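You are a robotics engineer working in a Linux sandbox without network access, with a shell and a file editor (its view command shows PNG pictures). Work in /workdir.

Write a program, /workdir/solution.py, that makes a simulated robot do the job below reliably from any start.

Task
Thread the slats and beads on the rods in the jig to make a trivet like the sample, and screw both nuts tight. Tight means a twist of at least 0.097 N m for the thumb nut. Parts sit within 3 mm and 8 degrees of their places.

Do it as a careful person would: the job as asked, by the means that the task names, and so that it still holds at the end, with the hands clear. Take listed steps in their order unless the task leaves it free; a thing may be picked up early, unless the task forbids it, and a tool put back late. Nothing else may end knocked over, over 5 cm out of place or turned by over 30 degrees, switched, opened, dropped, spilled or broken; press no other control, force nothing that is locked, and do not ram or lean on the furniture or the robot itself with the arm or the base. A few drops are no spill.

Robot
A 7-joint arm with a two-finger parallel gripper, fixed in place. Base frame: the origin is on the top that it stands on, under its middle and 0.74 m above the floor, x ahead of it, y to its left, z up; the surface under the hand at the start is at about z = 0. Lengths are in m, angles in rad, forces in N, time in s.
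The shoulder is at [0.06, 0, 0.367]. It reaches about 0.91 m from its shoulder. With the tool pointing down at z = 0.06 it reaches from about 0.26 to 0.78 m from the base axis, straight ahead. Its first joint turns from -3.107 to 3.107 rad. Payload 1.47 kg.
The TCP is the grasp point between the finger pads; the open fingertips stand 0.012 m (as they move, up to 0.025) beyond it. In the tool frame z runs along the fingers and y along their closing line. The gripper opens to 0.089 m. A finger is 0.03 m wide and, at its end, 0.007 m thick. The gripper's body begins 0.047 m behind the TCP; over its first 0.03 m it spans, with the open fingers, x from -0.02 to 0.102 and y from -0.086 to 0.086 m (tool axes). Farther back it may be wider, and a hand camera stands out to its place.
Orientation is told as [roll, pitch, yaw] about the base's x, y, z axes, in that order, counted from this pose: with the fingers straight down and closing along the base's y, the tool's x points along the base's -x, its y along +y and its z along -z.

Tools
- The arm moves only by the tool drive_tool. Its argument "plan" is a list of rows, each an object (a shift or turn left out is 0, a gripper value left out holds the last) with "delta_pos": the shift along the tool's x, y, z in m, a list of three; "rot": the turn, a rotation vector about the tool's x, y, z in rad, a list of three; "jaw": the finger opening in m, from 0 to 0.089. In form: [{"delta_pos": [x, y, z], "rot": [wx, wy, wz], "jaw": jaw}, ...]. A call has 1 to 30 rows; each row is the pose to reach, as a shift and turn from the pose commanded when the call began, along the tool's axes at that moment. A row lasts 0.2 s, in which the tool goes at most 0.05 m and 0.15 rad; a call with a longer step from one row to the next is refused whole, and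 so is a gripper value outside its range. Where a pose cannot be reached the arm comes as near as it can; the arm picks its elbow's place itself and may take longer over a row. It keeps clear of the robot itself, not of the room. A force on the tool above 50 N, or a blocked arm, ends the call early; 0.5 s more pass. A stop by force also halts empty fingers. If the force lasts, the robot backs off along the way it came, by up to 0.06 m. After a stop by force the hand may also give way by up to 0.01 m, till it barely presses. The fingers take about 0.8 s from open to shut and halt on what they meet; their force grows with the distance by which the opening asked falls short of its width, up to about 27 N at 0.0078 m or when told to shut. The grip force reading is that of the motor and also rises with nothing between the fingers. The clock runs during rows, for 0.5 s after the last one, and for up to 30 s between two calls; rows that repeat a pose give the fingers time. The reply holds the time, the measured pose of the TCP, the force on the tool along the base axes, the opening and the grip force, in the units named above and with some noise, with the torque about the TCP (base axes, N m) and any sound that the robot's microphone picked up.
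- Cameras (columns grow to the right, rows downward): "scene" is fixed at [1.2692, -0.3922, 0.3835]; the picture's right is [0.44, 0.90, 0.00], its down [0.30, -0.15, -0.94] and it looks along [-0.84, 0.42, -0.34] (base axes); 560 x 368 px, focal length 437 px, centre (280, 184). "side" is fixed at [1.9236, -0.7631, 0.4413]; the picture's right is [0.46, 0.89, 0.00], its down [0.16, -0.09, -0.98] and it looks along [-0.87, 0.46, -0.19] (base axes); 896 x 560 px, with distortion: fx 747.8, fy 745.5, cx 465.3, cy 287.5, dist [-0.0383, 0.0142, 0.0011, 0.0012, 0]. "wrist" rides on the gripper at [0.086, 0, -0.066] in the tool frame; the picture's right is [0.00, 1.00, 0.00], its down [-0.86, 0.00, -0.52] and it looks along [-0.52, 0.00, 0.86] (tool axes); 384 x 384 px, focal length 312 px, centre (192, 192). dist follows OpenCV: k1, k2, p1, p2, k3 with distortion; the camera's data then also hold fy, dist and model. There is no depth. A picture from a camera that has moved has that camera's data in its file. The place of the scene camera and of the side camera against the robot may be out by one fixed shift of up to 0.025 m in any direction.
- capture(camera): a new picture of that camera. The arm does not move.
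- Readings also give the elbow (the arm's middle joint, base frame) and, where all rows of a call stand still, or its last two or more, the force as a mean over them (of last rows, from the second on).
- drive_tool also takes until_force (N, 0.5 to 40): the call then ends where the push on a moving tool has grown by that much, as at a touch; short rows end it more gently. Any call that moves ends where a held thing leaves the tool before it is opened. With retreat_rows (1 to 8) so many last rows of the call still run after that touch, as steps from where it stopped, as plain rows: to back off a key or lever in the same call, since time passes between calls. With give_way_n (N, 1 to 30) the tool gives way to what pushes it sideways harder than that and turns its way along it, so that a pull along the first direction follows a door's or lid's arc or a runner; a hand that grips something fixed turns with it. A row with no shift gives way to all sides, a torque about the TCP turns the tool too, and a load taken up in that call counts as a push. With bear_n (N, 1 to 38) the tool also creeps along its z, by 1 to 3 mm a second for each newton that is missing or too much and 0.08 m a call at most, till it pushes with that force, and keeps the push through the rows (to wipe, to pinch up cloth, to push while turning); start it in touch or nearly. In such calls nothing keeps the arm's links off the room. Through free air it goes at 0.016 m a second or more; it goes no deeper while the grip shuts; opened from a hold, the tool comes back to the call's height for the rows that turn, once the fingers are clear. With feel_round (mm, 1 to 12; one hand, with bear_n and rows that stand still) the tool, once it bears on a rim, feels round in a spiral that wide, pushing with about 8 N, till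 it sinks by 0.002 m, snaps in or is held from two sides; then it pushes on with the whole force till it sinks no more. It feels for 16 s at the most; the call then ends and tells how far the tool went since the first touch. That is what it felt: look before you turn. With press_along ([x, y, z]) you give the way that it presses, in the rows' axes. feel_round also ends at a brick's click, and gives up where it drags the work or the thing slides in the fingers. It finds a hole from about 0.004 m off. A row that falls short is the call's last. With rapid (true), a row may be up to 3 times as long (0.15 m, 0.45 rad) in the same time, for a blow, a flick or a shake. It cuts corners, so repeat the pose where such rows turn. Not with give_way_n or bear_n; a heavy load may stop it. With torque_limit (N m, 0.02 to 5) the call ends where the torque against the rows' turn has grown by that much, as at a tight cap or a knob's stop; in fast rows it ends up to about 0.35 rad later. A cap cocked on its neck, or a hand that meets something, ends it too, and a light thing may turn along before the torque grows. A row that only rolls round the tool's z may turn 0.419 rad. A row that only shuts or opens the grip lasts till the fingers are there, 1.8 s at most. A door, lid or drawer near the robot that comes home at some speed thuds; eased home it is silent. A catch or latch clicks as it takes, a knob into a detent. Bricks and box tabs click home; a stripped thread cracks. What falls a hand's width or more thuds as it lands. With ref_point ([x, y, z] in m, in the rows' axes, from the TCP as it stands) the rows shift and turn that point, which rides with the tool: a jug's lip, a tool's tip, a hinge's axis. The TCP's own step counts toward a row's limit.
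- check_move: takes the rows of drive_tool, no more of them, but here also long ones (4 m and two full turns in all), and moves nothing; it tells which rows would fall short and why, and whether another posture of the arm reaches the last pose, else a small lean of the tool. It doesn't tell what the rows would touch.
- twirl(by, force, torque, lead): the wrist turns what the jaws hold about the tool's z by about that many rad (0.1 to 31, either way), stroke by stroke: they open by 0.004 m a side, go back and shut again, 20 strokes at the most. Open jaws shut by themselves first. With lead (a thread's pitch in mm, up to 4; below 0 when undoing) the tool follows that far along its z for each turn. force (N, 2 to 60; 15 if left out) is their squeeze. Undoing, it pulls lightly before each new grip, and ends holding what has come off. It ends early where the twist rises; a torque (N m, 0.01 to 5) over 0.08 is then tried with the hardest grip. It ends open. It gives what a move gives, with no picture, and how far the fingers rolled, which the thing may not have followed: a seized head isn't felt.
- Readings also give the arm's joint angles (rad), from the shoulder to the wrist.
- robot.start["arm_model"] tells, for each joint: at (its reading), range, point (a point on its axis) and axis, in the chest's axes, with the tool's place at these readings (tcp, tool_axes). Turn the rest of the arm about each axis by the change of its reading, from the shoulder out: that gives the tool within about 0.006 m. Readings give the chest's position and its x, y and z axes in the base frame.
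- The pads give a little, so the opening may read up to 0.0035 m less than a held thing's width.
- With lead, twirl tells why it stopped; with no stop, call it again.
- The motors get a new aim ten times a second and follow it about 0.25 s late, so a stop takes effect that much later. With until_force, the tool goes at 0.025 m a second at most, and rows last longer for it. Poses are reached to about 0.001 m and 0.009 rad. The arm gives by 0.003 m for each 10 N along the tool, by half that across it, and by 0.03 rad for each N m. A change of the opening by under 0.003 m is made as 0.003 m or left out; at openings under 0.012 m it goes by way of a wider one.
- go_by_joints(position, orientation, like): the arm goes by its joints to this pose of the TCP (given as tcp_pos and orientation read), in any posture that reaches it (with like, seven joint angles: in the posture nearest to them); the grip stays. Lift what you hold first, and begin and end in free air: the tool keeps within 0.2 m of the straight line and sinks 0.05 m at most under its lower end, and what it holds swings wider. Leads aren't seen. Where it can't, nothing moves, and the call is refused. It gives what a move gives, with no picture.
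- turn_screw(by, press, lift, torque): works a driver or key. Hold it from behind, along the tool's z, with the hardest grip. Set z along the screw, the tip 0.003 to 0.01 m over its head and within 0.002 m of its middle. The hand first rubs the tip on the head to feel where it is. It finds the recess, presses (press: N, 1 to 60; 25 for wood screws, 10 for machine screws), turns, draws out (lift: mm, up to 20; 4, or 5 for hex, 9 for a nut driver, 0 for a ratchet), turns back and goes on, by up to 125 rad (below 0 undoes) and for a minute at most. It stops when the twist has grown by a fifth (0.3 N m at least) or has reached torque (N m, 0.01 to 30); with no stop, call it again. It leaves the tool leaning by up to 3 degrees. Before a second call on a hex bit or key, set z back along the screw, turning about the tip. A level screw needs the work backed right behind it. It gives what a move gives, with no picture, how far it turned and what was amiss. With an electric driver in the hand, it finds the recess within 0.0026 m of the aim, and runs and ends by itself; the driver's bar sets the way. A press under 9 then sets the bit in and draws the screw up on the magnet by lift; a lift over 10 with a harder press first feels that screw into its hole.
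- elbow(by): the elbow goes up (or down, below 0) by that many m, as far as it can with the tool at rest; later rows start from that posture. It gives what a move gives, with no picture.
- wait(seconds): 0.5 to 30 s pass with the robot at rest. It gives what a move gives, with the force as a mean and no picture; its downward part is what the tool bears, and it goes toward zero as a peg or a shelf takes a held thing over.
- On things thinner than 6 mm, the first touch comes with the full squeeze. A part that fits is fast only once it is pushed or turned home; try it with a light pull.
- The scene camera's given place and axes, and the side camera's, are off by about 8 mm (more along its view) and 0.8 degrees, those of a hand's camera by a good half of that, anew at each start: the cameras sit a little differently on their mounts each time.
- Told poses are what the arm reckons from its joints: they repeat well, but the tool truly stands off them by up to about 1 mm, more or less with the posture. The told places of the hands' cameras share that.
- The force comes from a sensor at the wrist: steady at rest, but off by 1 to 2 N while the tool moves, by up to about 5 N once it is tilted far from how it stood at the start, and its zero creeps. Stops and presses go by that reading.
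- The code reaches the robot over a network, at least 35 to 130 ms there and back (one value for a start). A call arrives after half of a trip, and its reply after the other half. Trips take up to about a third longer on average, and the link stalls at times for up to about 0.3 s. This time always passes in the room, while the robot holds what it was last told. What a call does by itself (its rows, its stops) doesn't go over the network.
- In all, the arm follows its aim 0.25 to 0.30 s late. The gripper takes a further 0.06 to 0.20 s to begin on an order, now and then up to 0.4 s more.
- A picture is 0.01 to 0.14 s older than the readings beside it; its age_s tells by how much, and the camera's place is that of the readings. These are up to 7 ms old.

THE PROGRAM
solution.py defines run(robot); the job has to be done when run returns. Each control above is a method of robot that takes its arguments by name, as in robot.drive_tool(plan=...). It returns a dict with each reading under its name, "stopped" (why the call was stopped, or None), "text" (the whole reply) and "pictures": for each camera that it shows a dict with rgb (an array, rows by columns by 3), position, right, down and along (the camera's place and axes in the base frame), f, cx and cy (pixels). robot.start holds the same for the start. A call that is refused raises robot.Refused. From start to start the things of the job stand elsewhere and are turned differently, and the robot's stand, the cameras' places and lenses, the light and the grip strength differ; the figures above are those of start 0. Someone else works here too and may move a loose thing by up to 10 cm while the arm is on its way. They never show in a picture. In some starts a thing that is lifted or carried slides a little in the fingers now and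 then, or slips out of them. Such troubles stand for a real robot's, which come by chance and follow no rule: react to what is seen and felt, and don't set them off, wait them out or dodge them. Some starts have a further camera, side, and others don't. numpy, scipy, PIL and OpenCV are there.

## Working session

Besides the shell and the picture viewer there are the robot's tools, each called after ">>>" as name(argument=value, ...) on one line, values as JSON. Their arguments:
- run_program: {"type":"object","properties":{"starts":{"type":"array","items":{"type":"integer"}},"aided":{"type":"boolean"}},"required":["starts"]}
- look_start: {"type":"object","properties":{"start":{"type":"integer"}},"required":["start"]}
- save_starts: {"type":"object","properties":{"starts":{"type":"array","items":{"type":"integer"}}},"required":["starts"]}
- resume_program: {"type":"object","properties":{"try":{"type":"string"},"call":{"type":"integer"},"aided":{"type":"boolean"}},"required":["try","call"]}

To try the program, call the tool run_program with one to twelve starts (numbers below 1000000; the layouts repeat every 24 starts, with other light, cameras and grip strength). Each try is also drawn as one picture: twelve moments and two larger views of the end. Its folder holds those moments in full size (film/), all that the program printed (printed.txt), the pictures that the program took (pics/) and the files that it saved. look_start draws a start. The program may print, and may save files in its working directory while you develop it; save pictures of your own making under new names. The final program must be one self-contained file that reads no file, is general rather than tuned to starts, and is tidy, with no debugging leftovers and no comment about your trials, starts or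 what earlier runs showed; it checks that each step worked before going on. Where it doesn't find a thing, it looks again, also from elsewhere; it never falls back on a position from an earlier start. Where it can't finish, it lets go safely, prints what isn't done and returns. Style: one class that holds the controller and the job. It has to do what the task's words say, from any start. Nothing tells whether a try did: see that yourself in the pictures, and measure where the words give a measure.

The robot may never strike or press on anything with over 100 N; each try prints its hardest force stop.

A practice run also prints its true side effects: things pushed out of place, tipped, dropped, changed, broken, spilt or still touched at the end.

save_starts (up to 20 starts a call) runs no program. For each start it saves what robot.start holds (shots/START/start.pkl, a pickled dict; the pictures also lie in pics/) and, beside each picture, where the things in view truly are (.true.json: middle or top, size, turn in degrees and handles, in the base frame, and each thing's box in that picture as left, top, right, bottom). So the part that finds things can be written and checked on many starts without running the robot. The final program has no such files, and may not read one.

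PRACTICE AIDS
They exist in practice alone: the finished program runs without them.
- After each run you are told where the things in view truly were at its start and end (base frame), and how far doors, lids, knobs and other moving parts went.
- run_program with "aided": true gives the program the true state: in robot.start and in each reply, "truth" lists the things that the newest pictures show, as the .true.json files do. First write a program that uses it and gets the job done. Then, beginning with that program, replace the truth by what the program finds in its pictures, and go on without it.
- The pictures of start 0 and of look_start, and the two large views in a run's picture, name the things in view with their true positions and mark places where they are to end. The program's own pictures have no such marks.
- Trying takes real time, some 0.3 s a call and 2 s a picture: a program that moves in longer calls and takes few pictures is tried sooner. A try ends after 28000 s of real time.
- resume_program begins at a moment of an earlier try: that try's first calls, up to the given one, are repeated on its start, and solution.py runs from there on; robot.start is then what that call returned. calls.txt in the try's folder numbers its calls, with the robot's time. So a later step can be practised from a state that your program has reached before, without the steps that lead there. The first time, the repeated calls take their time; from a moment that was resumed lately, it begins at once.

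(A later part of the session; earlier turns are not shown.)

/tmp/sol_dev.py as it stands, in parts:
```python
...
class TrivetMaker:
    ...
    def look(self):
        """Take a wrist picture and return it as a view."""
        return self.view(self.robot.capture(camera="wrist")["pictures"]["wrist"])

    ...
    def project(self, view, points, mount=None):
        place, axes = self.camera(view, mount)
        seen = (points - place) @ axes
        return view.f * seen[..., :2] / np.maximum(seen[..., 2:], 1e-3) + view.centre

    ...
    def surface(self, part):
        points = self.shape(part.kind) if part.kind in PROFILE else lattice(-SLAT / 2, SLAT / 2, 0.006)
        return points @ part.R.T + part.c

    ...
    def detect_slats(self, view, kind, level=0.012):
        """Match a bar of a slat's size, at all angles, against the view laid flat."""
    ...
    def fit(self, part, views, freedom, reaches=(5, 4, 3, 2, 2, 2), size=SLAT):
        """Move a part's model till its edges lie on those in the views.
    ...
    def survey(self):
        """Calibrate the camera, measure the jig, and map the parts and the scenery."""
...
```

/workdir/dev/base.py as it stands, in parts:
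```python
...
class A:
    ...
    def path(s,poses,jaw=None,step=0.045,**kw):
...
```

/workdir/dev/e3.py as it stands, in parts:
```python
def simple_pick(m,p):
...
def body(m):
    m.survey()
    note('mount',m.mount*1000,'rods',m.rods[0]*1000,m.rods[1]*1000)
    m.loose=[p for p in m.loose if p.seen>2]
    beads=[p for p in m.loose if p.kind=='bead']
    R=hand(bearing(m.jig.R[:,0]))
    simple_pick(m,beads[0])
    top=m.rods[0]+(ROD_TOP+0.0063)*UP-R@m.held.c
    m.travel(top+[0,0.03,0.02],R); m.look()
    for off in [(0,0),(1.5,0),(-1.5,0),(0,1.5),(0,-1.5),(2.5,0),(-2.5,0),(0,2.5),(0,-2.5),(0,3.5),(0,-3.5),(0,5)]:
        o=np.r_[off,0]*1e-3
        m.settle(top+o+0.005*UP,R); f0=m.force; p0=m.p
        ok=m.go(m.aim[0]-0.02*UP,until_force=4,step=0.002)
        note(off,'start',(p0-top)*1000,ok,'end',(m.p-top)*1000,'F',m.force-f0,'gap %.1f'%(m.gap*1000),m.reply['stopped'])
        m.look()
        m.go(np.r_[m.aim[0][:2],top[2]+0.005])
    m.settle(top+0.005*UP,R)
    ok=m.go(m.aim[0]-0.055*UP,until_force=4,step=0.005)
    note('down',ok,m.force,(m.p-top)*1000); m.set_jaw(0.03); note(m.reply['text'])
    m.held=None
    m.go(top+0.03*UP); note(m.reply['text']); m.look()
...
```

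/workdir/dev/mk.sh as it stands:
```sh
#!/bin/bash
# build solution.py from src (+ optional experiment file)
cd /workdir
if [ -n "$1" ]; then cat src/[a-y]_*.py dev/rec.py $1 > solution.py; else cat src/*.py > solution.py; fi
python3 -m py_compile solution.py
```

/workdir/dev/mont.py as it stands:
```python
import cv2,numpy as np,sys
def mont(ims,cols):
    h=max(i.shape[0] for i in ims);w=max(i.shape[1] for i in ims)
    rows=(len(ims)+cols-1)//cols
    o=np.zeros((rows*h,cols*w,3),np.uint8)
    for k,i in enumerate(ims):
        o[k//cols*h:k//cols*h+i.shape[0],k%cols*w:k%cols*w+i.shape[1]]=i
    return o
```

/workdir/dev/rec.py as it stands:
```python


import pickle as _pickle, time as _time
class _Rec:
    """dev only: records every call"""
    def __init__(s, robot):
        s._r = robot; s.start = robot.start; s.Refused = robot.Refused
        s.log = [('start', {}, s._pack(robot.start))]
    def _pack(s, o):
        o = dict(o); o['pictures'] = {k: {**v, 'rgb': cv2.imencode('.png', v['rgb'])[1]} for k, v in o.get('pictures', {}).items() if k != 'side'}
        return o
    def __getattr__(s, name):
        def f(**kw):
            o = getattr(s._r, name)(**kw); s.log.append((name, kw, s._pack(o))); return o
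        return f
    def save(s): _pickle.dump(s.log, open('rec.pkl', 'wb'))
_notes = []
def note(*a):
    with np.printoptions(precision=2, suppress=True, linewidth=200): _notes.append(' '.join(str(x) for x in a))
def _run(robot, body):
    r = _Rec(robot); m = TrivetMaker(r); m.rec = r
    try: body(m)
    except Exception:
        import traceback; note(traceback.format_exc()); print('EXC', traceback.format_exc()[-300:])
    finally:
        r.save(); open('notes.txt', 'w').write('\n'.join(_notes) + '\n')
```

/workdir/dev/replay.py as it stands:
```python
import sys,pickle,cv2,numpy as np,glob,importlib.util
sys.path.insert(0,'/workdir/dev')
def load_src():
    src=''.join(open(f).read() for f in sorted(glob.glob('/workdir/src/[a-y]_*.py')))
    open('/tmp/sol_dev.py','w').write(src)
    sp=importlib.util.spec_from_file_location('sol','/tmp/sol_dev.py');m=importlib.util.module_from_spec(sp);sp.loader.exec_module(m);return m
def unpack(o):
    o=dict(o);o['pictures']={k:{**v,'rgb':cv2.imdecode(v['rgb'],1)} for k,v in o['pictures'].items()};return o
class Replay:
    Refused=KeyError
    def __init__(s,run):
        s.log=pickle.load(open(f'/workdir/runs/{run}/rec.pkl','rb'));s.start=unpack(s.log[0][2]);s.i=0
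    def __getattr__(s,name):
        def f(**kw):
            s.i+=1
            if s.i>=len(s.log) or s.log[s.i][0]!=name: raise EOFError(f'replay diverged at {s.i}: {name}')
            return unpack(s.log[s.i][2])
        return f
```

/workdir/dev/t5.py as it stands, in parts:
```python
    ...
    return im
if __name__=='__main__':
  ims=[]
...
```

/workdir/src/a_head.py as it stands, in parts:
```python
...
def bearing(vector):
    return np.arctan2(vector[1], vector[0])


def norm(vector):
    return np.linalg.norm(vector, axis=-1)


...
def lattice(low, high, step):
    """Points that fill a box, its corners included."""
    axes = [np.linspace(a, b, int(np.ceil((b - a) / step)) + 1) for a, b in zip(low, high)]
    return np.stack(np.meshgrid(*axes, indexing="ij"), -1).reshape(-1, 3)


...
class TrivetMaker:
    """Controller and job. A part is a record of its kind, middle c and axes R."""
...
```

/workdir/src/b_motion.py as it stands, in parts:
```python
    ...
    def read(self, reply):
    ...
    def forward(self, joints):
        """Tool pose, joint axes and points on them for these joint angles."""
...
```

>>> run_program(starts=[1], aided=true)

```text
start 1: the program ran to its end; ended at 128 s after 102 calls; force stops 0; side effects: none; picture: runs/009_start1/film.png
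truly, at the start (base frame, m): black bead middle [0.389, -0.2, 0.006], turned -42.0 degrees; black bead middle [0.304, -0.259, 0.006], turned 152.0 degrees; pale slat middle [0.761, -0.263, 0.008], turned 4.0 degrees; black bead middle [0.441, -0.188, 0.006], turned -135.0 degrees; black bead middle [0.393, 0.066, 0.006], turned 100.0 degrees; dark slat middle [0.773, 0.105, 0.008], turned -18.0 degrees; black bead middle [0.337, 0.072, 0.006], turned 82.0 degrees; black bead middle [0.39, -0.006, 0.006], turned -20.0 degrees; pale slat middle [0.62, -0.166, 0.008], turned 101.0 degrees; black bead middle [0.349, -0.114, 0.006], turned -112.0 degrees; black bead middle [0.502, 0.097, 0.006], turned 152.0 degrees; dark slat middle [0.827, 0.013, 0.015], turned -10.0 degrees; black bead middle [0.182, -0.284, 0.006], turned -90.0 degrees; black bead middle [0.301, -0.022, 0.018], turned 20.0 degrees; pale slat middle [0.603, 0.064, 0.008], turned 91.0 degrees; thumb nut middle [0.492, -0.027, 0.009], turned 68.0 degrees
truly, at the end (base frame, m): black bead middle [0.389, -0.2, 0.006], turned -42.0 degrees; black bead middle [0.304, -0.259, 0.006], turned 152.0 degrees; pale slat middle [0.761, -0.263, 0.008], turned 4.0 degrees; black bead middle [0.441, -0.188, 0.006], turned -135.0 degrees; black bead middle [0.393, 0.066, 0.006], turned 100.0 degrees; dark slat middle [0.773, 0.105, 0.008], turned -18.0 degrees; black bead middle [0.337, 0.072, 0.006], turned 82.0 degrees; black bead middle [0.477, 0.019, 0.006], turned -41.0 degrees; pale slat middle [0.62, -0.166, 0.008], turned 101.0 degrees; black bead middle [0.349, -0.114, 0.006], turned -112.0 degrees; black bead middle [0.502, 0.097, 0.006], turned 152.0 degrees; dark slat middle [0.827, 0.013, 0.015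], turned -10.0 degrees; black bead middle [0.182, -0.284, 0.006], turned -90.0 degrees; black bead middle [0.301, -0.022, 0.018], turned 20.0 degrees; pale slat middle [0.603, 0.064, 0.008], turned 91.0 degrees; thumb nut middle [0.492, -0.027, 0.009], turned 68.0 degrees
```

```bash
cd /workdir && cat runs/009_start1/notes.txt | cut -c1-260; cat runs/009_start1/printed.txt; cat > dev/caps.py <<'E'
import sys;sys.path.insert(0,'/workdir/dev')
from replay import *
from mont import mont
# caps.py run first last cols [x0 y0 x1 y1 scale]
r=sys.argv[1];a,b,cols=map(int,sys.argv[2:5]);crop=list(map(float,sys.argv[5:])) or [0,0,384,384,1]
R=Replay(r);caps=[(i,unpack(o)) for i,(n,k,o) in enumerate(R.log) if n=='capture']
ims=[]
for i,o in caps[a:(b or None)]:
    im=list(o['pictures'].values())[0]['rgb'][int(crop[1]):int(crop[3]),int(crop[0]):int(crop[2]),::-1]
    im=cv2.resize(im,None,fx=crop[4],fy=crop[4],interpolation=cv2.INTER_CUBIC if crop[4]>1 else cv2.INTER_AREA)
    im=(255*(im/255.)**0.75).astype(np.uint8)
    cv2.putText(im,str(i),(3,14),0,0.5,(0,255,255),1);ims.append(im)
cv2.imwrite('/workdir/view/caps.png',mont(ims,cols));print(len(caps))
E
python3 dev/caps.py 009_start1 14 18 4
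```

```text
mount [ 5.71 -0.33 -6.5   0.71 -8.83 -3.89] rods [431.37 -72.14   0.  ] [527.29 -71.94   0.  ]
picked bead [390.39  -4.78   6.58] True gap 0.0 grip 20.6 F [ 0.  -0.3  0.2] tcp [390.5  -4.4  28.7] inhand [-0.29  0.08 22.12]
(0, 0) start [-0.26  0.24  5.88] False end [ 0.24  0.14 -3.32] F [-0.1 -0.2  0.7] gap 0.0 stopped in row 6: the force on the tool changed by as much as was asked; the commanded pose now lies on the row's line, as far along as the tool got
(1.5, 0) start [1.64 0.14 4.98] False end [ 1.54  0.34 -3.52] F [-0.2  0.1  0.7] gap 0.0 stopped in row 6: the force on the tool changed by as much as was asked; the commanded pose now lies on the row's line, as far along as the tool got
(-1.5, 0) start [-1.56 -0.26  5.18] False end [-1.16 -0.46 -3.42] F [ 0.  -0.2  0.6] gap 0.0 stopped in row 6: the force on the tool changed by as much as was asked; the commanded pose now lies on the row's line, as far along as the tool got
(0, 1.5) start [-0.36  1.54  4.98] False end [-0.56  1.94 -3.52] F [0.  0.2 0.6] gap 0.0 stopped in row 7: the force on the tool changed by as much as was asked; the commanded pose now lies on the row's line, as far along as the tool got
(0, -1.5) start [ 0.34 -1.46  5.48] False end [ 0.44 -1.46 -3.32] F [-0.2 -0.3  0.8] gap 0.0 stopped in row 6: the force on the tool changed by as much as was asked; the commanded pose now lies on the row's line, as far along as the tool got
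(2.5, 0) start [2.94 0.44 4.48] False end [ 2.94 -0.06 -3.52] F [-0.2  0.   0.7] gap 0.0 stopped in row 6: the force on the tool changed by as much as was asked; the commanded pose now lies on the row's line, as far along as the tool got
(-2.5, 0) start [-2.56  0.34  5.28] False end [-2.06  0.24 -3.32] F [-0.2  0.1  0.5] gap 0.0 stopped in row 6: the force on the tool changed by as much as was asked; the commanded pose now lies on the row's line, as far along as the tool got
(0, 2.5) start [0.14 3.14 5.38] False end [ 0.04  2.34 -3.42] F [-0.3  0.1  0.8] gap 0.0 stopped in row 7: the force on the tool changed by as much as was asked; the commanded pose now lies on the row's line, as far along as the tool got
(0, -2.5) start [ 0.04 -2.26  5.08] False end [-0.66 -1.56 -3.22] F [0.1 0.1 0.6] gap 0.0 stopped in row 6: the force on the tool changed by as much as was asked; the commanded pose now lies on the row's line, as far along as the tool got
(0, 3.5) start [-0.06  3.24  4.48] False end [ 1.04  2.74 -3.32] F [0.1 0.1 0.2] gap 0.0 stopped in row 7: the force on the tool changed by as much as was asked; the commanded pose now lies on the row's line, as far along as the tool got
(0, -3.5) start [-0.06 -3.86  5.38] False end [ 0.64 -3.86 -3.42] F [0.  0.  0.5] gap 0.0 stopped in row 6: the force on the tool changed by as much as was asked; the commanded pose now lies on the row's line, as far along as the tool got
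(0, 5) start [-0.36  4.84  5.28] False end [-0.46  4.84 -3.72] F [-0.1  0.2  0.5] gap 0.0 stopped in row 6: the force on the tool changed by as much as was asked; the commanded pose now lies on the row's line, as far along as the tool got
down False [ 0.4 -0.3  1.1] [-0.06 -0.16 -3.42]
clock: 127.2
tcp_pos: [0.4316, -0.0724, 0.199]
orientation: [-0.002, 0.002, -3.14]
ft_force: [0.3, -0.5, 0.2]
mean force: [0.37, -0.47, 0.4]
ft_torque: [0.09, 0.06, 0.02]
finger_gap: 0.0301
grip_force: 0.1
joint angles: [0.543, -0.117, -0.744, 2.548, -0.122, 0.682, -0.101]
elbow: [0.0819, -0.028, 0.663]
joints allow a turn about the tool's z of: [3.142, -3.665]
chest position: [-0.0, -0.0002, 0.3668]
chest axes: [[1.0, 0.0, 0.0], [0.0, 1.0, 0.0], [0.0, 0.0, 1.0]]
clock: 128.2
tcp_pos: [0.431, -0.0722, 0.2324]
orientation: [-0.002, 0.002, -3.14]
ft_force: [0.3, -0.5, 0.0]
ft_torque: [0.1, 0.06, 0.0]
finger_gap: 0.0301
grip_force: 0.1
joint angles: [0.517, -0.216, -0.707, 2.513, -0.194, 0.803, -0.045]
elbow: [0.056, -0.042, 0.6621]
joints allow a turn about the tool's z of: [3.142, -3.665]
chest position: [-0.0, -0.0002, 0.3668]
chest axes: [[1.0, 0.0, 0.0], [0.0, 1.0, 0.0], [0.0, 0.0, 1.0]]
30
```

View /workdir/view/caps.png

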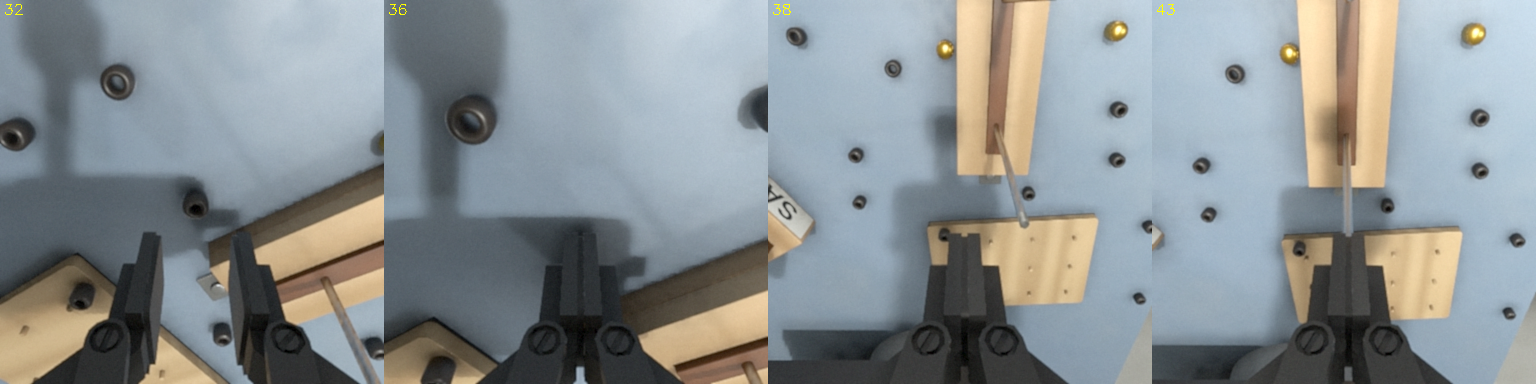

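```bash
cd /workdir && python3 - <<'E'
import sys;sys.path.insert(0,'dev')
from replay import *
R=Replay('009_start1')
for i,(n,k,o) in enumerate(R.log[:40]):
    if n!='capture': print(i,n,len(k.get('plan',[])),o['clock'],o['tcp_pos'],o['orientation'],o['joint angles'])
s=open('dev/e3.py').read()
s=s.replace("    simple_pick(m,beads[0])\n","    for b in beads:\n        simple_pick(m,b)\n        if m.gap>0.008: break\n")
open('dev/e3.py','w').write(s)
E
dev/mk.sh dev/e3.py
```

```text
0 start 0 0.0 [0.3872, -0.3245, 0.3494] [0.0, 0.002, 0.0] [-0.824, -0.042, 0.042, 2.023, 0.002, 1.161, 2.36]
1 drive_tool 3 1.2 [0.3872, -0.3242, 0.4199] [0.0, 0.0, 0.0] [-0.815, -0.065, 0.033, 1.847, 0.002, 1.36, 2.36]
2 drive_tool 28 7.4 [0.4152, -0.0628, 0.4202] [-0.002, 0.545, 2.992] [-0.051, -0.845, -0.11, 2.66, -0.117, 0.782, 0.063]
4 drive_tool 8 9.8 [0.3168, -0.172, 0.33] [0.0, 0.154, 2.48] [-0.342, -0.719, -0.209, 2.67, -0.187, 1.031, 0.234]
6 drive_tool 10 12.5 [0.3511, 0.0451, 0.3301] [0.002, 0.155, -2.995] [0.136, -0.768, 0.017, 2.71, 0.012, 1.045, -0.002]
8 drive_tool 11 15.3 [0.513, 0.0398, 0.3401] [-0.001, 0.347, -2.403] [0.347, -0.246, -0.33, 2.34, 0.211, 0.782, -0.853]
10 drive_tool 11 18.2 [0.7314, 0.0158, 0.3408] [0.002, 0.545, -3.098] [0.328, 0.356, -0.339, 1.78, 0.248, 0.489, -0.187]
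12 drive_tool 7 20.2 [0.7509, -0.1196, 0.3408] [0.002, 0.6, 2.988] [0.147, 0.442, -0.363, 1.693, 0.33, 0.447, -0.237]
14 drive_tool 7 22.3 [0.6924, -0.2317, 0.3406] [0.0, 0.543, 2.782] [0.093, 0.387, -0.494, 1.766, 0.335, 0.504, -0.211]
16 drive_tool 10 25.0 [0.4751, -0.197, 0.34] [0.0, 0.353, 2.087] [0.309, -0.276, -0.628, 2.316, -0.534, 0.848, 1.049]
18 drive_tool 13 28.2 [0.475, -0.1052, 0.2703] [-0.003, 0.004, 1.445] [0.358, -0.086, -0.597, 2.292, -0.065, 0.916, 1.499]
20 drive_tool 30 34.9 [0.4745, -0.0533, 0.2698] [0.002, 0.002, -1.855] [0.616, -0.136, -0.73, 2.327, -0.112, 0.918, -1.326]
21 drive_tool 6 36.7 [0.4746, -0.0457, 0.2704] [0.004, 0.002, -1.438] [0.648, -0.141, -0.742, 2.328, -0.117, 0.92, -1.723]
23 drive_tool 21 41.5 [0.4646, -0.021, 0.2506] [0.002, 0.0, -3.14] [0.552, -0.134, -0.593, 2.398, -0.101, 0.857, 0.026]
25 drive_tool 6 43.4 [0.3743, -0.0202, 0.2504] [0.002, 0.002, -3.14] [0.464, -0.494, -0.525, 2.683, -0.307, 0.916, 0.182]
27 drive_tool 7 45.5 [0.3746, -0.1306, 0.2504] [0.0, 0.002, 3.14] [0.347, -0.442, -0.728, 2.599, -0.367, 0.913, -0.099]
29 drive_tool 6 47.5 [0.465, -0.1306, 0.2497] [0.0, -0.002, 3.14] [0.503, -0.063, -0.808, 2.327, -0.061, 0.86, -0.264]
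31 drive_tool 15 57.5 [0.3896, -0.0058, 0.0741] [0.002, -0.004, -2.108] [0.693, 0.274, -0.572, 2.707, 0.625, 0.248, -1.504]
33 drive_tool 2 58.6 [0.3906, -0.0048, 0.0445] [0.001, -0.004, -2.11] [0.518, 0.391, -0.354, 2.653, 0.831, 0.176, -1.667]
34 drive_tool 4 60.0 [0.3906, -0.0045, 0.0287] [0.003, -0.004, -2.11] [0.428, 0.45, -0.248, 2.623, 0.918, 0.131, -1.742]
35 drive_tool 2 61.4 [0.3905, -0.0044, 0.0287] [0.001, -0.004, -2.11] [0.428, 0.45, -0.248, 2.623, 0.918, 0.131, -1.742]
37 drive_tool 19 65.9 [0.4318, -0.0421, 0.2225] [0.003, 0.002, -3.14] [0.618, -0.209, -0.731, 2.538, -0.206, 0.77, 0.042]
39 drive_tool 2 66.9 [0.4312, -0.0722, 0.2074] [0.002, 0.002, -3.14] [0.597, -0.154, -0.794, 2.541, -0.171, 0.714, -0.065]
```

>>> run_program(starts=[1], aided=true)

```text
start 1: the program ran to its end; ended at 142 s after 112 calls; force stops 0; side effects: none; picture: runs/010_start1/film.png
truly, at the start (base frame, m): black bead middle [0.389, -0.2, 0.006], turned -42.0 degrees; black bead middle [0.304, -0.259, 0.006], turned 152.0 degrees; pale slat middle [0.761, -0.263, 0.008], turned 4.0 degrees; black bead middle [0.441, -0.188, 0.006], turned -135.0 degrees; black bead middle [0.393, 0.066, 0.006], turned 100.0 degrees; dark slat middle [0.773, 0.105, 0.008], turned -18.0 degrees; black bead middle [0.337, 0.072, 0.006], turned 82.0 degrees; black bead middle [0.39, -0.006, 0.006], turned -20.0 degrees; pale slat middle [0.62, -0.166, 0.008], turned 101.0 degrees; black bead middle [0.349, -0.114, 0.006], turned -112.0 degrees; black bead middle [0.502, 0.097, 0.006], turned 152.0 degrees; dark slat middle [0.827, 0.013, 0.015], turned -10.0 degrees; black bead middle [0.182, -0.284, 0.006], turned -90.0 degrees; black bead middle [0.301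, -0.022, 0.018], turned 20.0 degrees; pale slat middle [0.603, 0.064, 0.008], turned 91.0 degrees; thumb nut middle [0.492, -0.027, 0.009], turned 68.0 degrees
truly, at the end (base frame, m): black bead middle [0.389, -0.2, 0.006], turned -42.0 degrees; black bead middle [0.304, -0.259, 0.006], turned 152.0 degrees; pale slat middle [0.761, -0.263, 0.008], turned 4.0 degrees; black bead middle [0.441, -0.188, 0.006], turned -135.0 degrees; black bead middle [0.393, 0.066, 0.006], turned 100.0 degrees; dark slat middle [0.773, 0.105, 0.008], turned -18.0 degrees; black bead middle [0.337, 0.072, 0.006], turned 82.0 degrees; black bead middle [0.431, -0.072, 0.033], turned -123.0 degrees; pale slat middle [0.62, -0.166, 0.008], turned 101.0 degrees; black bead middle [0.349, -0.114, 0.006], turned -112.0 degrees; black bead middle [0.502, 0.097, 0.006], turned 152.0 degrees; dark slat middle [0.827, 0.013, 0.015], turned -10.0 degrees; black bead middle [0.182, -0.284, 0.006], turned -90.0 degrees; black bead middle [0.301, -0.022, 0.018], turned 20.0 degrees; pale slat middle [0.603, 0.064, 0.008], turned 91.0 degrees; thumb nut middle [0.492, -0.027, 0.009], turned 68.0 degrees
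```

```bash
cd /workdir && cat runs/010_start1/notes.txt | cut -c1-170 | grep -v -e chest -e joint -e orient; cat runs/010_start1/printed.txt; python3 dev/caps.py 010_start1 16 0 6 112 160 272 320 1.6
```

```text
mount [ 5.43 -0.13 -6.54  1.25 -9.26 -3.57] rods [431.55 -72.22   0.  ] [527.32 -71.82   0.  ]
picked bead [390.11  -5.83   6.33] True gap 13.899999999999999 grip 25.0 F [ 0.  -0.3  0. ] tcp [389.8  -5.3  28.1] inhand [-0.36  0.47 21.77]
(0, 0) start [0.98 0.52 5.03] True end [  0.98   0.02 -15.47] F [-0.1  0.   0. ] gap 13.9 None
(1.5, 0) start [2.18 0.12 5.23] True end [  1.48   0.02 -15.37] F [ 0.2  0.  -0.1] gap 13.9 None
(-1.5, 0) start [-1.32 -0.18  5.23] True end [ -1.12   0.22 -14.77] F [ 0.5 -0.1  0.2] gap 13.9 None
(0, 1.5) start [0.18 1.62 4.93] True end [  0.28   1.12 -14.57] F [0.6 0.2 0. ] gap 13.9 None
(0, -1.5) start [ 0.68 -1.48  5.33] True end [  0.38  -1.08 -15.37] F [ 0.1 -0.2 -0.3] gap 13.9 None
(2.5, 0) start [2.78 0.22 5.43] False end [ 2.78 -0.58 -0.67] F [0. 0. 0.] gap 14.3 stopped in row 6: the force on the tool changed by as much as was asked; the commanded
(-2.5, 0) start [-2.52  0.32  5.13] False end [-2.52  0.52  0.83] F [-0.2  0.1  0.7] gap 14.3 stopped in row 4: the force on the tool changed by as much as was asked; the
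(0, 2.5) start [0.28 2.32 4.43] True end [ -0.02   2.12 -15.57] F [0.4 0.  0.2] gap 14.3 None
(0, -2.5) start [-0.02 -1.78  5.03] False end [ 0.18 -2.38  0.43] F [-0.1 -0.2  0.5] gap 14.3 stopped in row 5: the force on the tool changed by as much as was asked; the
(0, 3.5) start [-0.02  3.32  4.93] False end [-0.32  3.22  0.43] F [-0.1  0.1  0.3] gap 13.9 stopped in row 4: the force on the tool changed by as much as was asked; the 
(0, -3.5) start [ 0.08 -3.18  4.83] False end [ 0.18 -3.28  0.43] F [-0.2 -0.1  0.8] gap 13.9 stopped in row 4: the force on the tool changed by as much as was asked; the
(0, 5) start [-0.22  5.32  5.03] False end [0.18 5.12 0.23] F [-0.2  0.1  0.9] gap 13.9 stopped in row 5: the force on the tool changed by as much as was asked; the comma
down True [ 1.  -0.2  0.1] [  0.18  -0.08 -49.87]
clock: 140.5
tcp_pos: [0.4321, -0.0724, 0.1523]
ft_force: [0.5, -0.3, 0.2]
mean force: [0.62, -0.29, 0.2]
ft_torque: [0.05, 0.08, 0.0]
finger_gap: 0.0304
grip_force: 0.1
elbow: [0.127, -0.0001, 0.6571]
clock: 141.7
tcp_pos: [0.4316, -0.0722, 0.2325]
ft_force: [0.4, -0.3, 0.0]
ft_torque: [0.06, 0.08, 0.0]
finger_gap: 0.0304
grip_force: 0.1
elbow: [0.0571, -0.041, 0.662]
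30
```

View /workdir/view/caps.png

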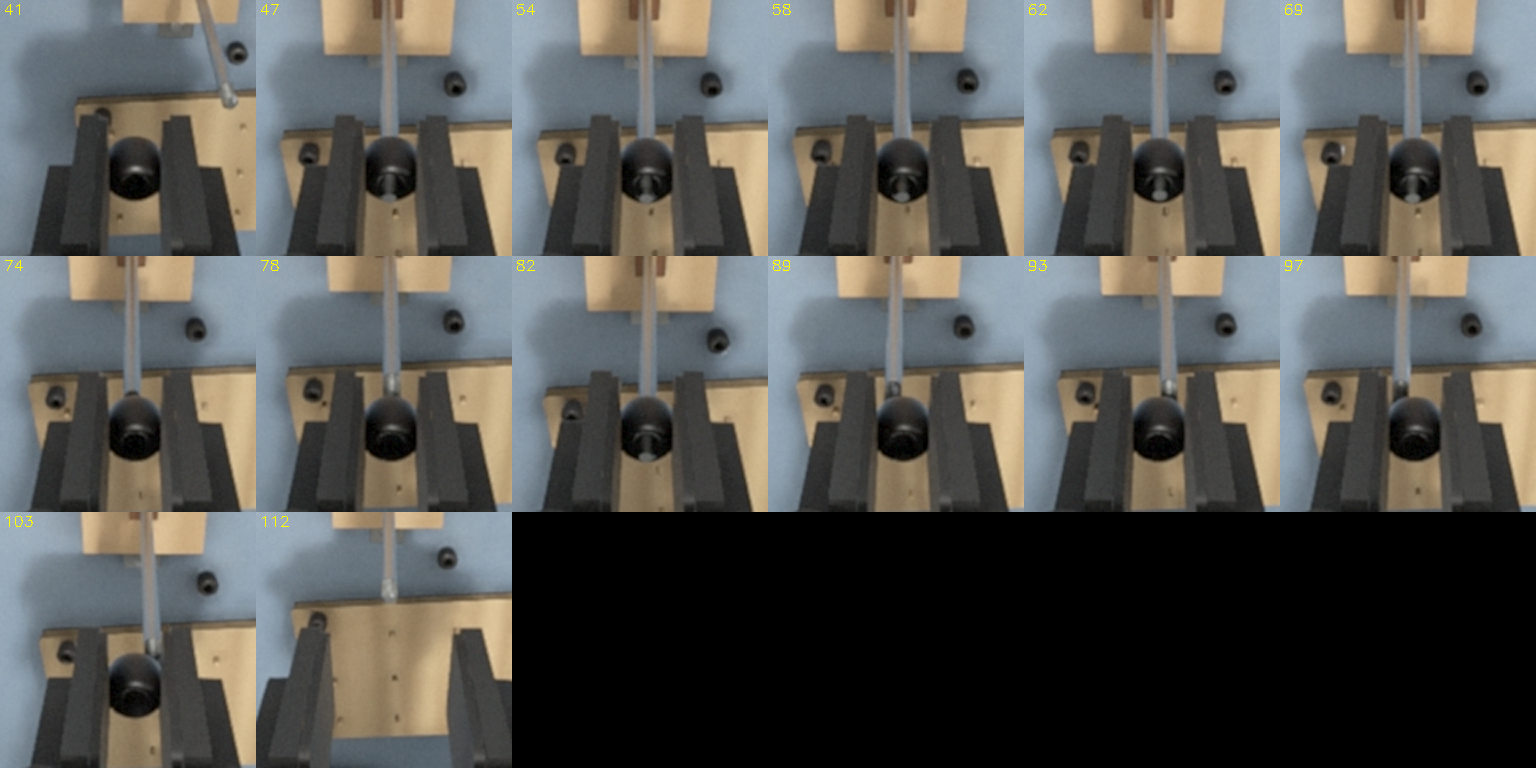

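```bash
cd /workdir && cat > dev/maps.py <<'E'
import sys;sys.path.insert(0,'/workdir/dev')
from replay import *
from mont import mont
S=load_src(); sys.modules['sol']=S; globals().update({k:v for k,v in vars(S).items() if not k.startswith('__')})
def surveyed(r):
    R=Replay(r); m=TrivetMaker(R); views=[]; look=m.look
    def lk():
        v=look(); v.rgb=unpack(R.log[R.i][2])['pictures']['wrist']['rgb']; views.append(v); return v
    m.look=lk
    try: m.survey()
    except EOFError as e: print(r,e)
    del m.look
    return m,views
def draw(m,k=700):
    n=int(1.1*k); im=np.zeros((n,n,3),np.uint8)
    def px(P):
        q=(np.atleast_2d(P)-m.jig.c)@m.jig.R
        return np.c_[n/2-q[:,1]*k,n/2-q[:,0]*k].round().astype(int).clip(0,n-1)
    for x,y in px(m.free_table): im[y-1:y+2,x-1:x+2]=(110,80,60)
    sc=m.scenery[np.argsort(m.scenery[:,2])]
    for (x,y),z in zip(px(sc),sc[:,2]): im[y-1:y+2,x-1:x+2]=(60,140,190) if z<0.03 else (0,int(min(255,z*1100)),255-int(min(255,z*1100)))
    for p in m.loose:
        col={'bead':(255,255,255),'nut':(0,255,255),'pale':(180,255,180),'dark':(255,0,255)}[p.kind]
        cv2.polylines(im,[cv2.convexHull(px(m.surface(p)))],True,col,1)
        if p.seen<3 or p.match<0.7: cv2.putText(im,'%d/%.0f'%(p.seen,p.match*100),tuple(px(p.c)[0]+[6,0]),0,0.35,col)
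    return im
if __name__=='__main__':
    ims=[]
    for r in sys.argv[1:]:
        m,v=surveyed(r); im=draw(m); cv2.putText(im,r,(5,20),0,0.6,(255,255,255)); ims.append(im)
    cv2.imwrite('/workdir/view/maps.png',mont(ims,2))
E
python3 dev/maps.py 007_start0 007_start12 008_start9 008_start18
```

```text
(no output)
```

View /workdir/view/maps.png

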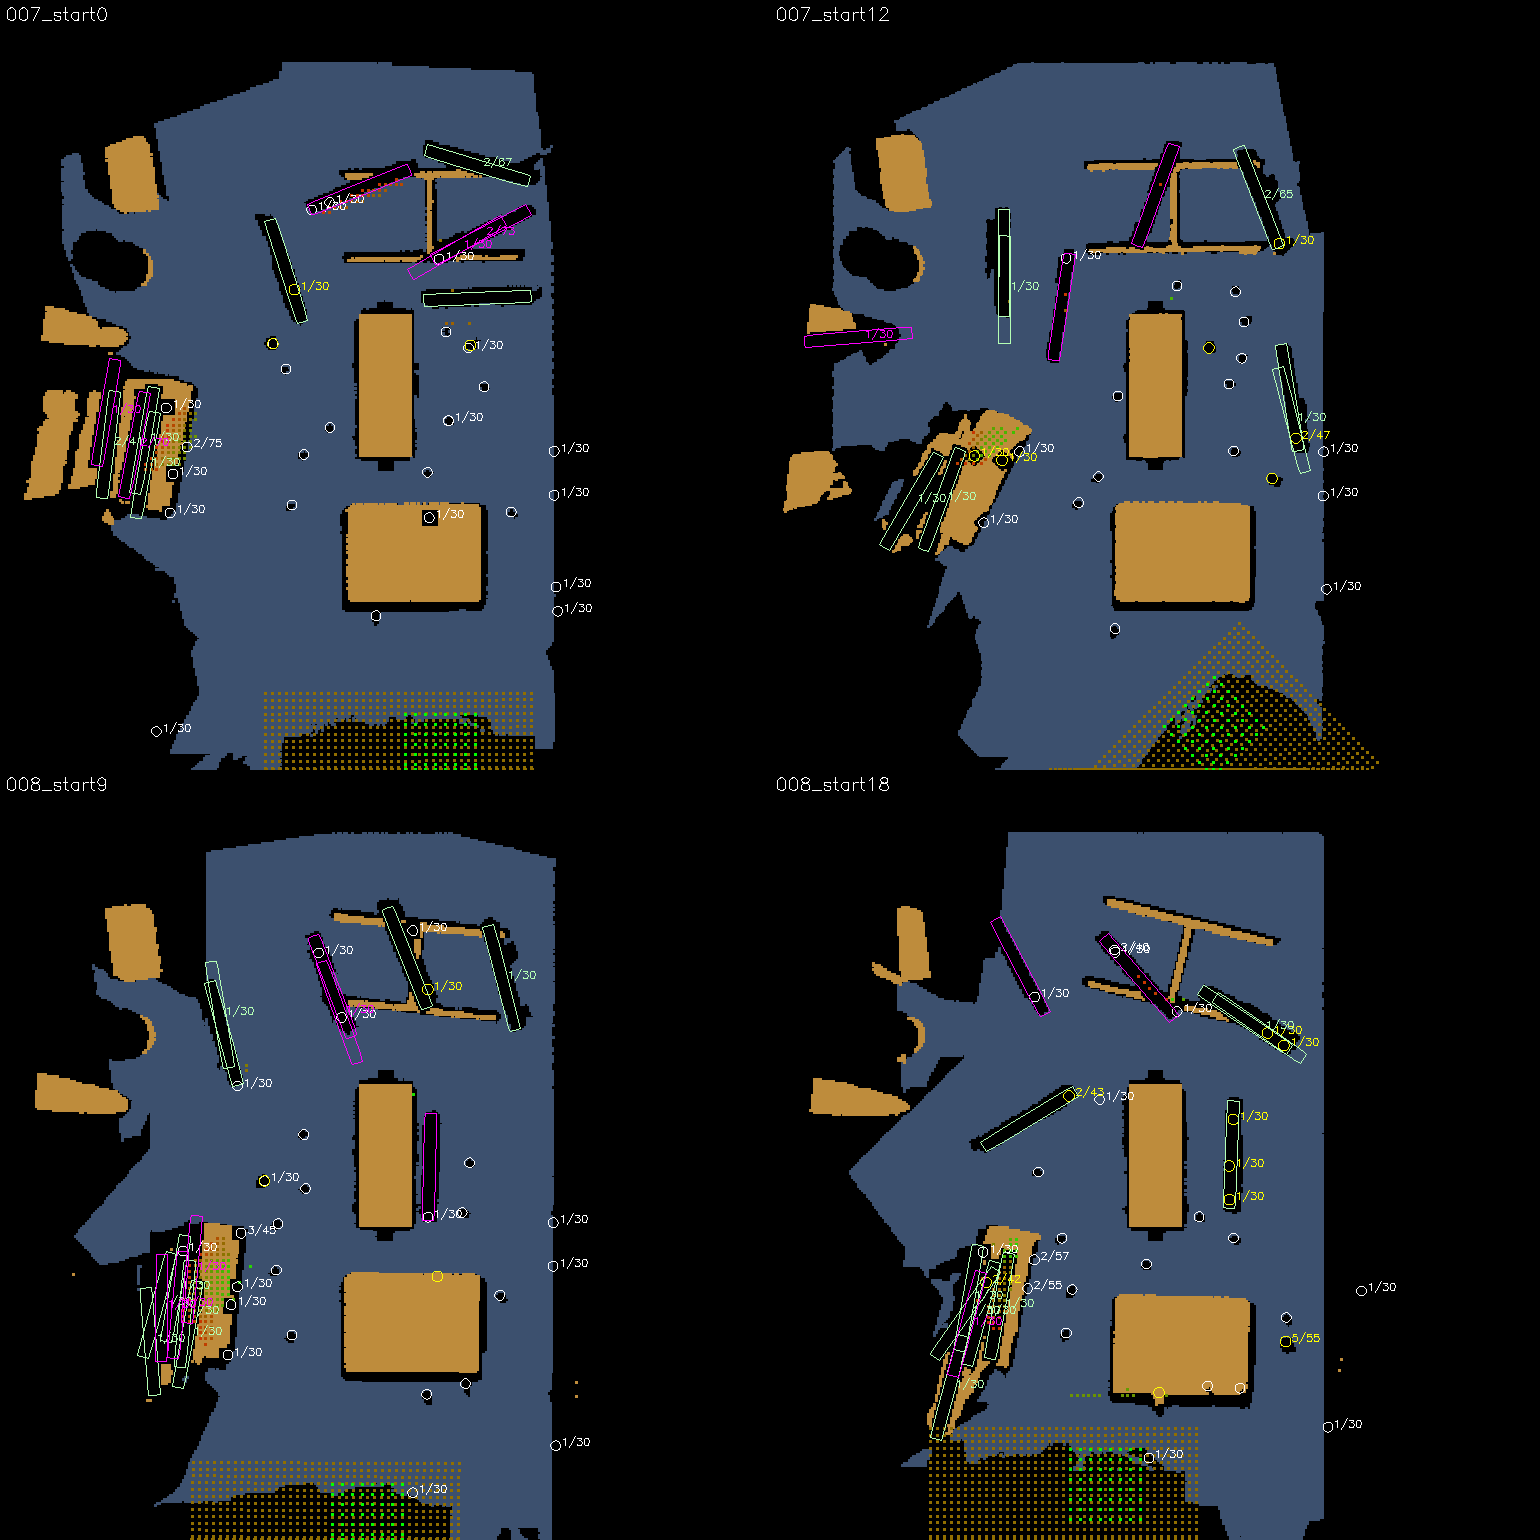

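```bash
cd /workdir && python3 dev/caps.py 008_start18 0 14 5 0 0 384 384 0.8
```

```text
29
```

View /workdir/view/caps.png

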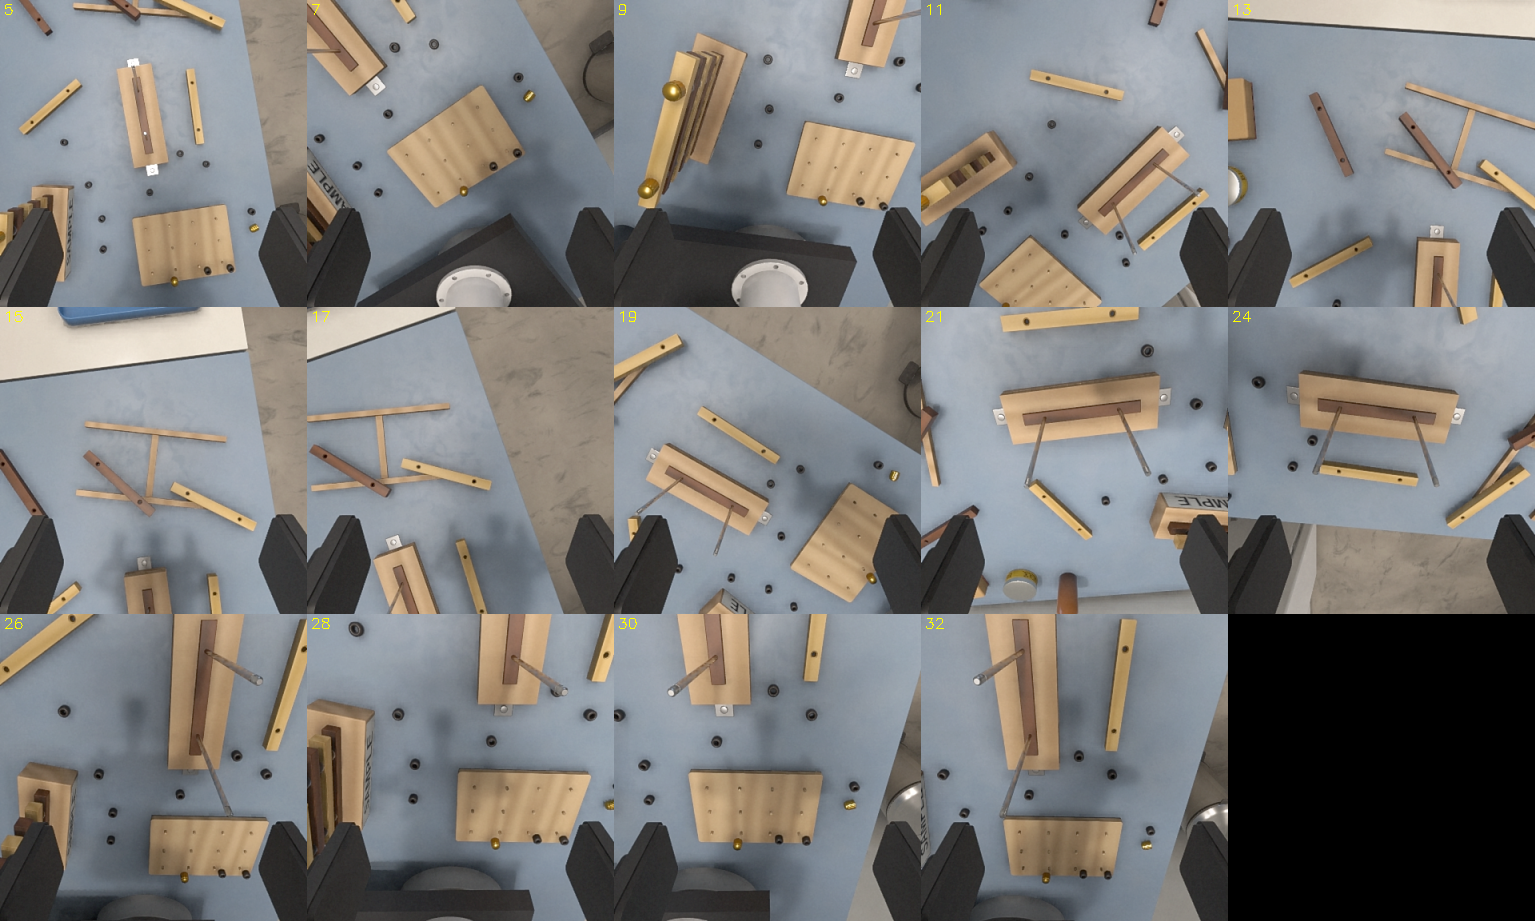

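View /workdir/start0/pics/000_wrist.png

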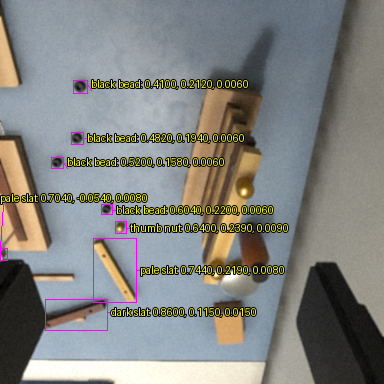

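```bash
cd /workdir && cat > dev/t7.py <<'E'
from maps import *
ims=[]
for r,vi in (('008_start18',(2,3,11,8)),('008_start9',(2,3,11,8))):
    m,views=surveyed(r)
    best=None
    for lev in np.arange(0.16,0.22,0.005):
        for s in m.detect_slats(views[2],'pale',lev):
            s.c[2]=lev
            q=m.fit(s,[views[k] for k in (1,2,3,8,10,11)],[.01,.01,.01,0,0,.1])
            if best is None or q.match>best.match: best=q
    print(r,best.c*1000,best.match,np.degrees(bearing(best.R[:,0])),(best.c-m.jig.c)@m.jig.R)
    for k in vi:
        v=views[k]; im=np.ascontiguousarray(v.rgb[...,::-1]); im=cv2.resize(im,None,fx=1,fy=1)
        for lo,hi in (([-.0765,-.008,best.c[2]-.0075],[.0765,.008,best.c[2]+.0075]),([-.09,-.03,0],[.09,.03,.04])):
            P=lattice(lo,hi,1.0)@best.R.T+best.c*[1,1,0]; px=m.project(v,P).round().astype(int)
            for a in range(8):
                for b in (1,2,4):
                    if not a&b: cv2.line(im,tuple(px[a]),tuple(px[a|b]),(0,0,255),1)
        ims.append(im)
cv2.imwrite('/workdir/view/t7.png',mont(ims,4))
E
cd dev && python3 t7.py
```

```text
008_start18 [334.53243421 146.23322918 185.3383013 ] 0.8762851774457309 167.43003494811268 [-0.19519548  0.21819876  0.1853383 ]
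008_start9 [384.32790573 218.32258453 184.02520504] 0.7760378294039395 174.10774435768255 [-0.19423203  0.24173872  0.18402521]
```

View /workdir/view/t7.png

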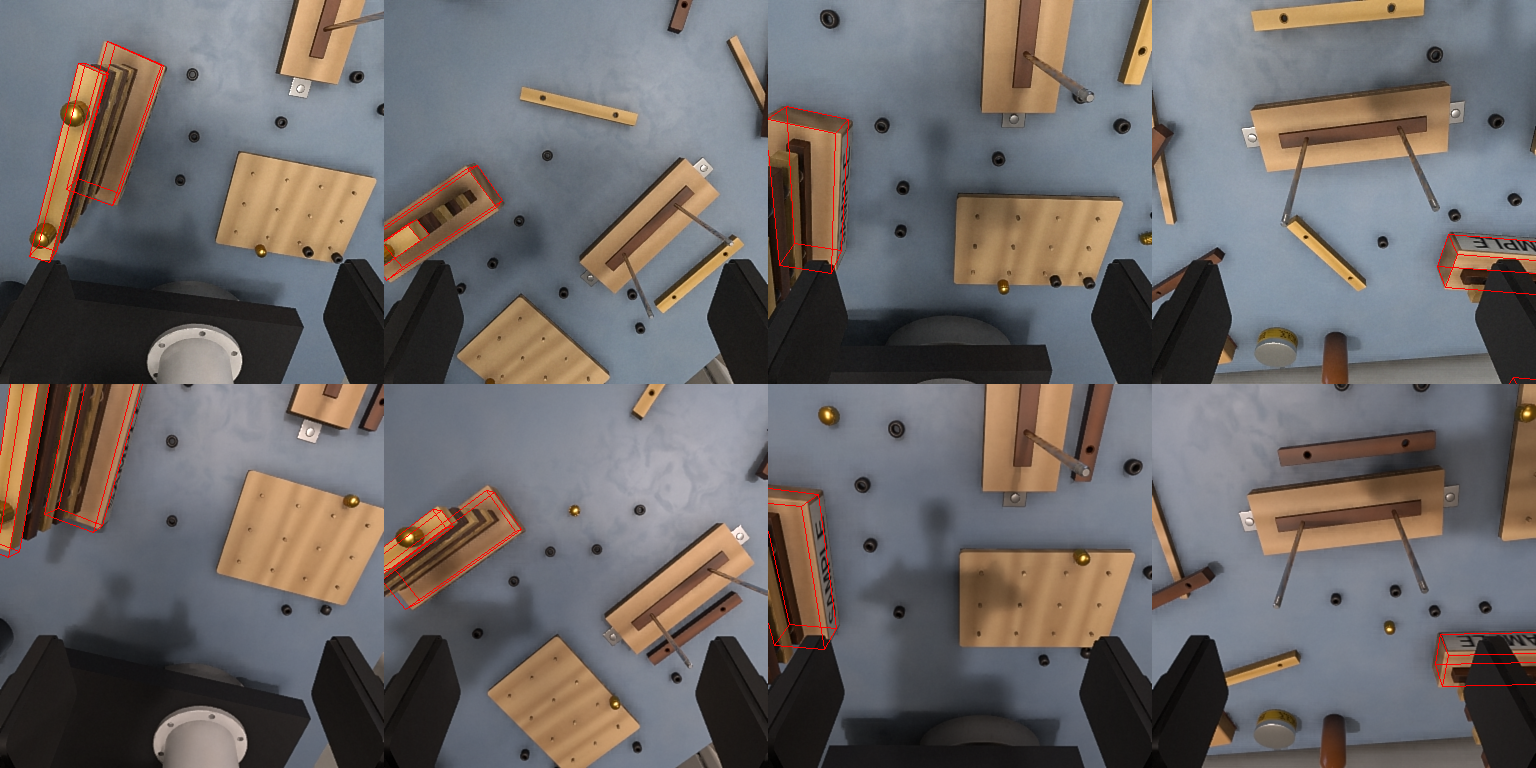

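```bash
cd /workdir && python3 - <<'E'
import sys;sys.path.insert(0,'dev')
from replay import *
S=load_src(); R=Replay('010_start1'); m=S.TrivetMaker(R)
np.set_printoptions(precision=4,suppress=True)
print(m.arm['range'])
for q4 in (0,0.47,1.5,2.7):
    p,Rr,ax,pts=m.forward(np.array([0,0.5,0,q4,0,0.6,0])); print(q4,pts[1],pts[5],np.linalg.norm(pts[5]-pts[1]),(pts[5]-p)@Rr,(pts[4]-p)@Rr)
print(pts,ax)
E
```

```text
[[-3.0543  3.0543]
 [-2.0246  2.0595]
 [-3.0543  3.0543]
 [-0.0524  3.1591]
 [-3.0543  3.0543]
 [-1.6581  3.1067]
 [-3.0543  3.0543]]
0 [ 0.06   -0.0002  0.3668] [ 0.3427 -0.0002  0.9366] 0.6360838005622648 [-0.0761 -0.     -0.2468] [-0.0761 -0.     -0.2468]
0.47 [ 0.06   -0.0002  0.3668] [ 0.4852 -0.0002  0.8564] 0.6485036987690693 [-0.0761 -0.     -0.2468] [-0.0761 -0.     -0.2468]
1.5 [ 0.06   -0.0002  0.3668] [ 0.5902 -0.0001  0.5268] 0.5538415463479163 [-0.0761 -0.     -0.2468] [-0.0761 -0.     -0.2468]
2.7 [ 0.06   -0.0002  0.3668] [ 0.3039 -0.0002  0.2524] 0.26940731198378803 [-0.0761 -0.     -0.2468] [-0.0761 -0.     -0.2468]
[[ 0.06   -0.0002  0.3668]
 [ 0.06   -0.0002  0.3668]
 [ 0.2005 -0.0002  0.624 ]
 [ 0.2465 -0.0002  0.5988]
 [ 0.3039 -0.0002  0.2524]
 [ 0.3039 -0.0002  0.2524]
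 [ 0.3048 -0.0002  0.1291]] [[ 0.      0.      1.    ]
 [-0.      1.      0.    ]
 [ 0.4793 -0.      0.8776]
 [-0.0001  1.     -0.    ]
 [-0.0583  0.     -0.9983]
 [-0.0001  1.      0.    ]
 [-0.6117 -0.0001 -0.7911]]
```

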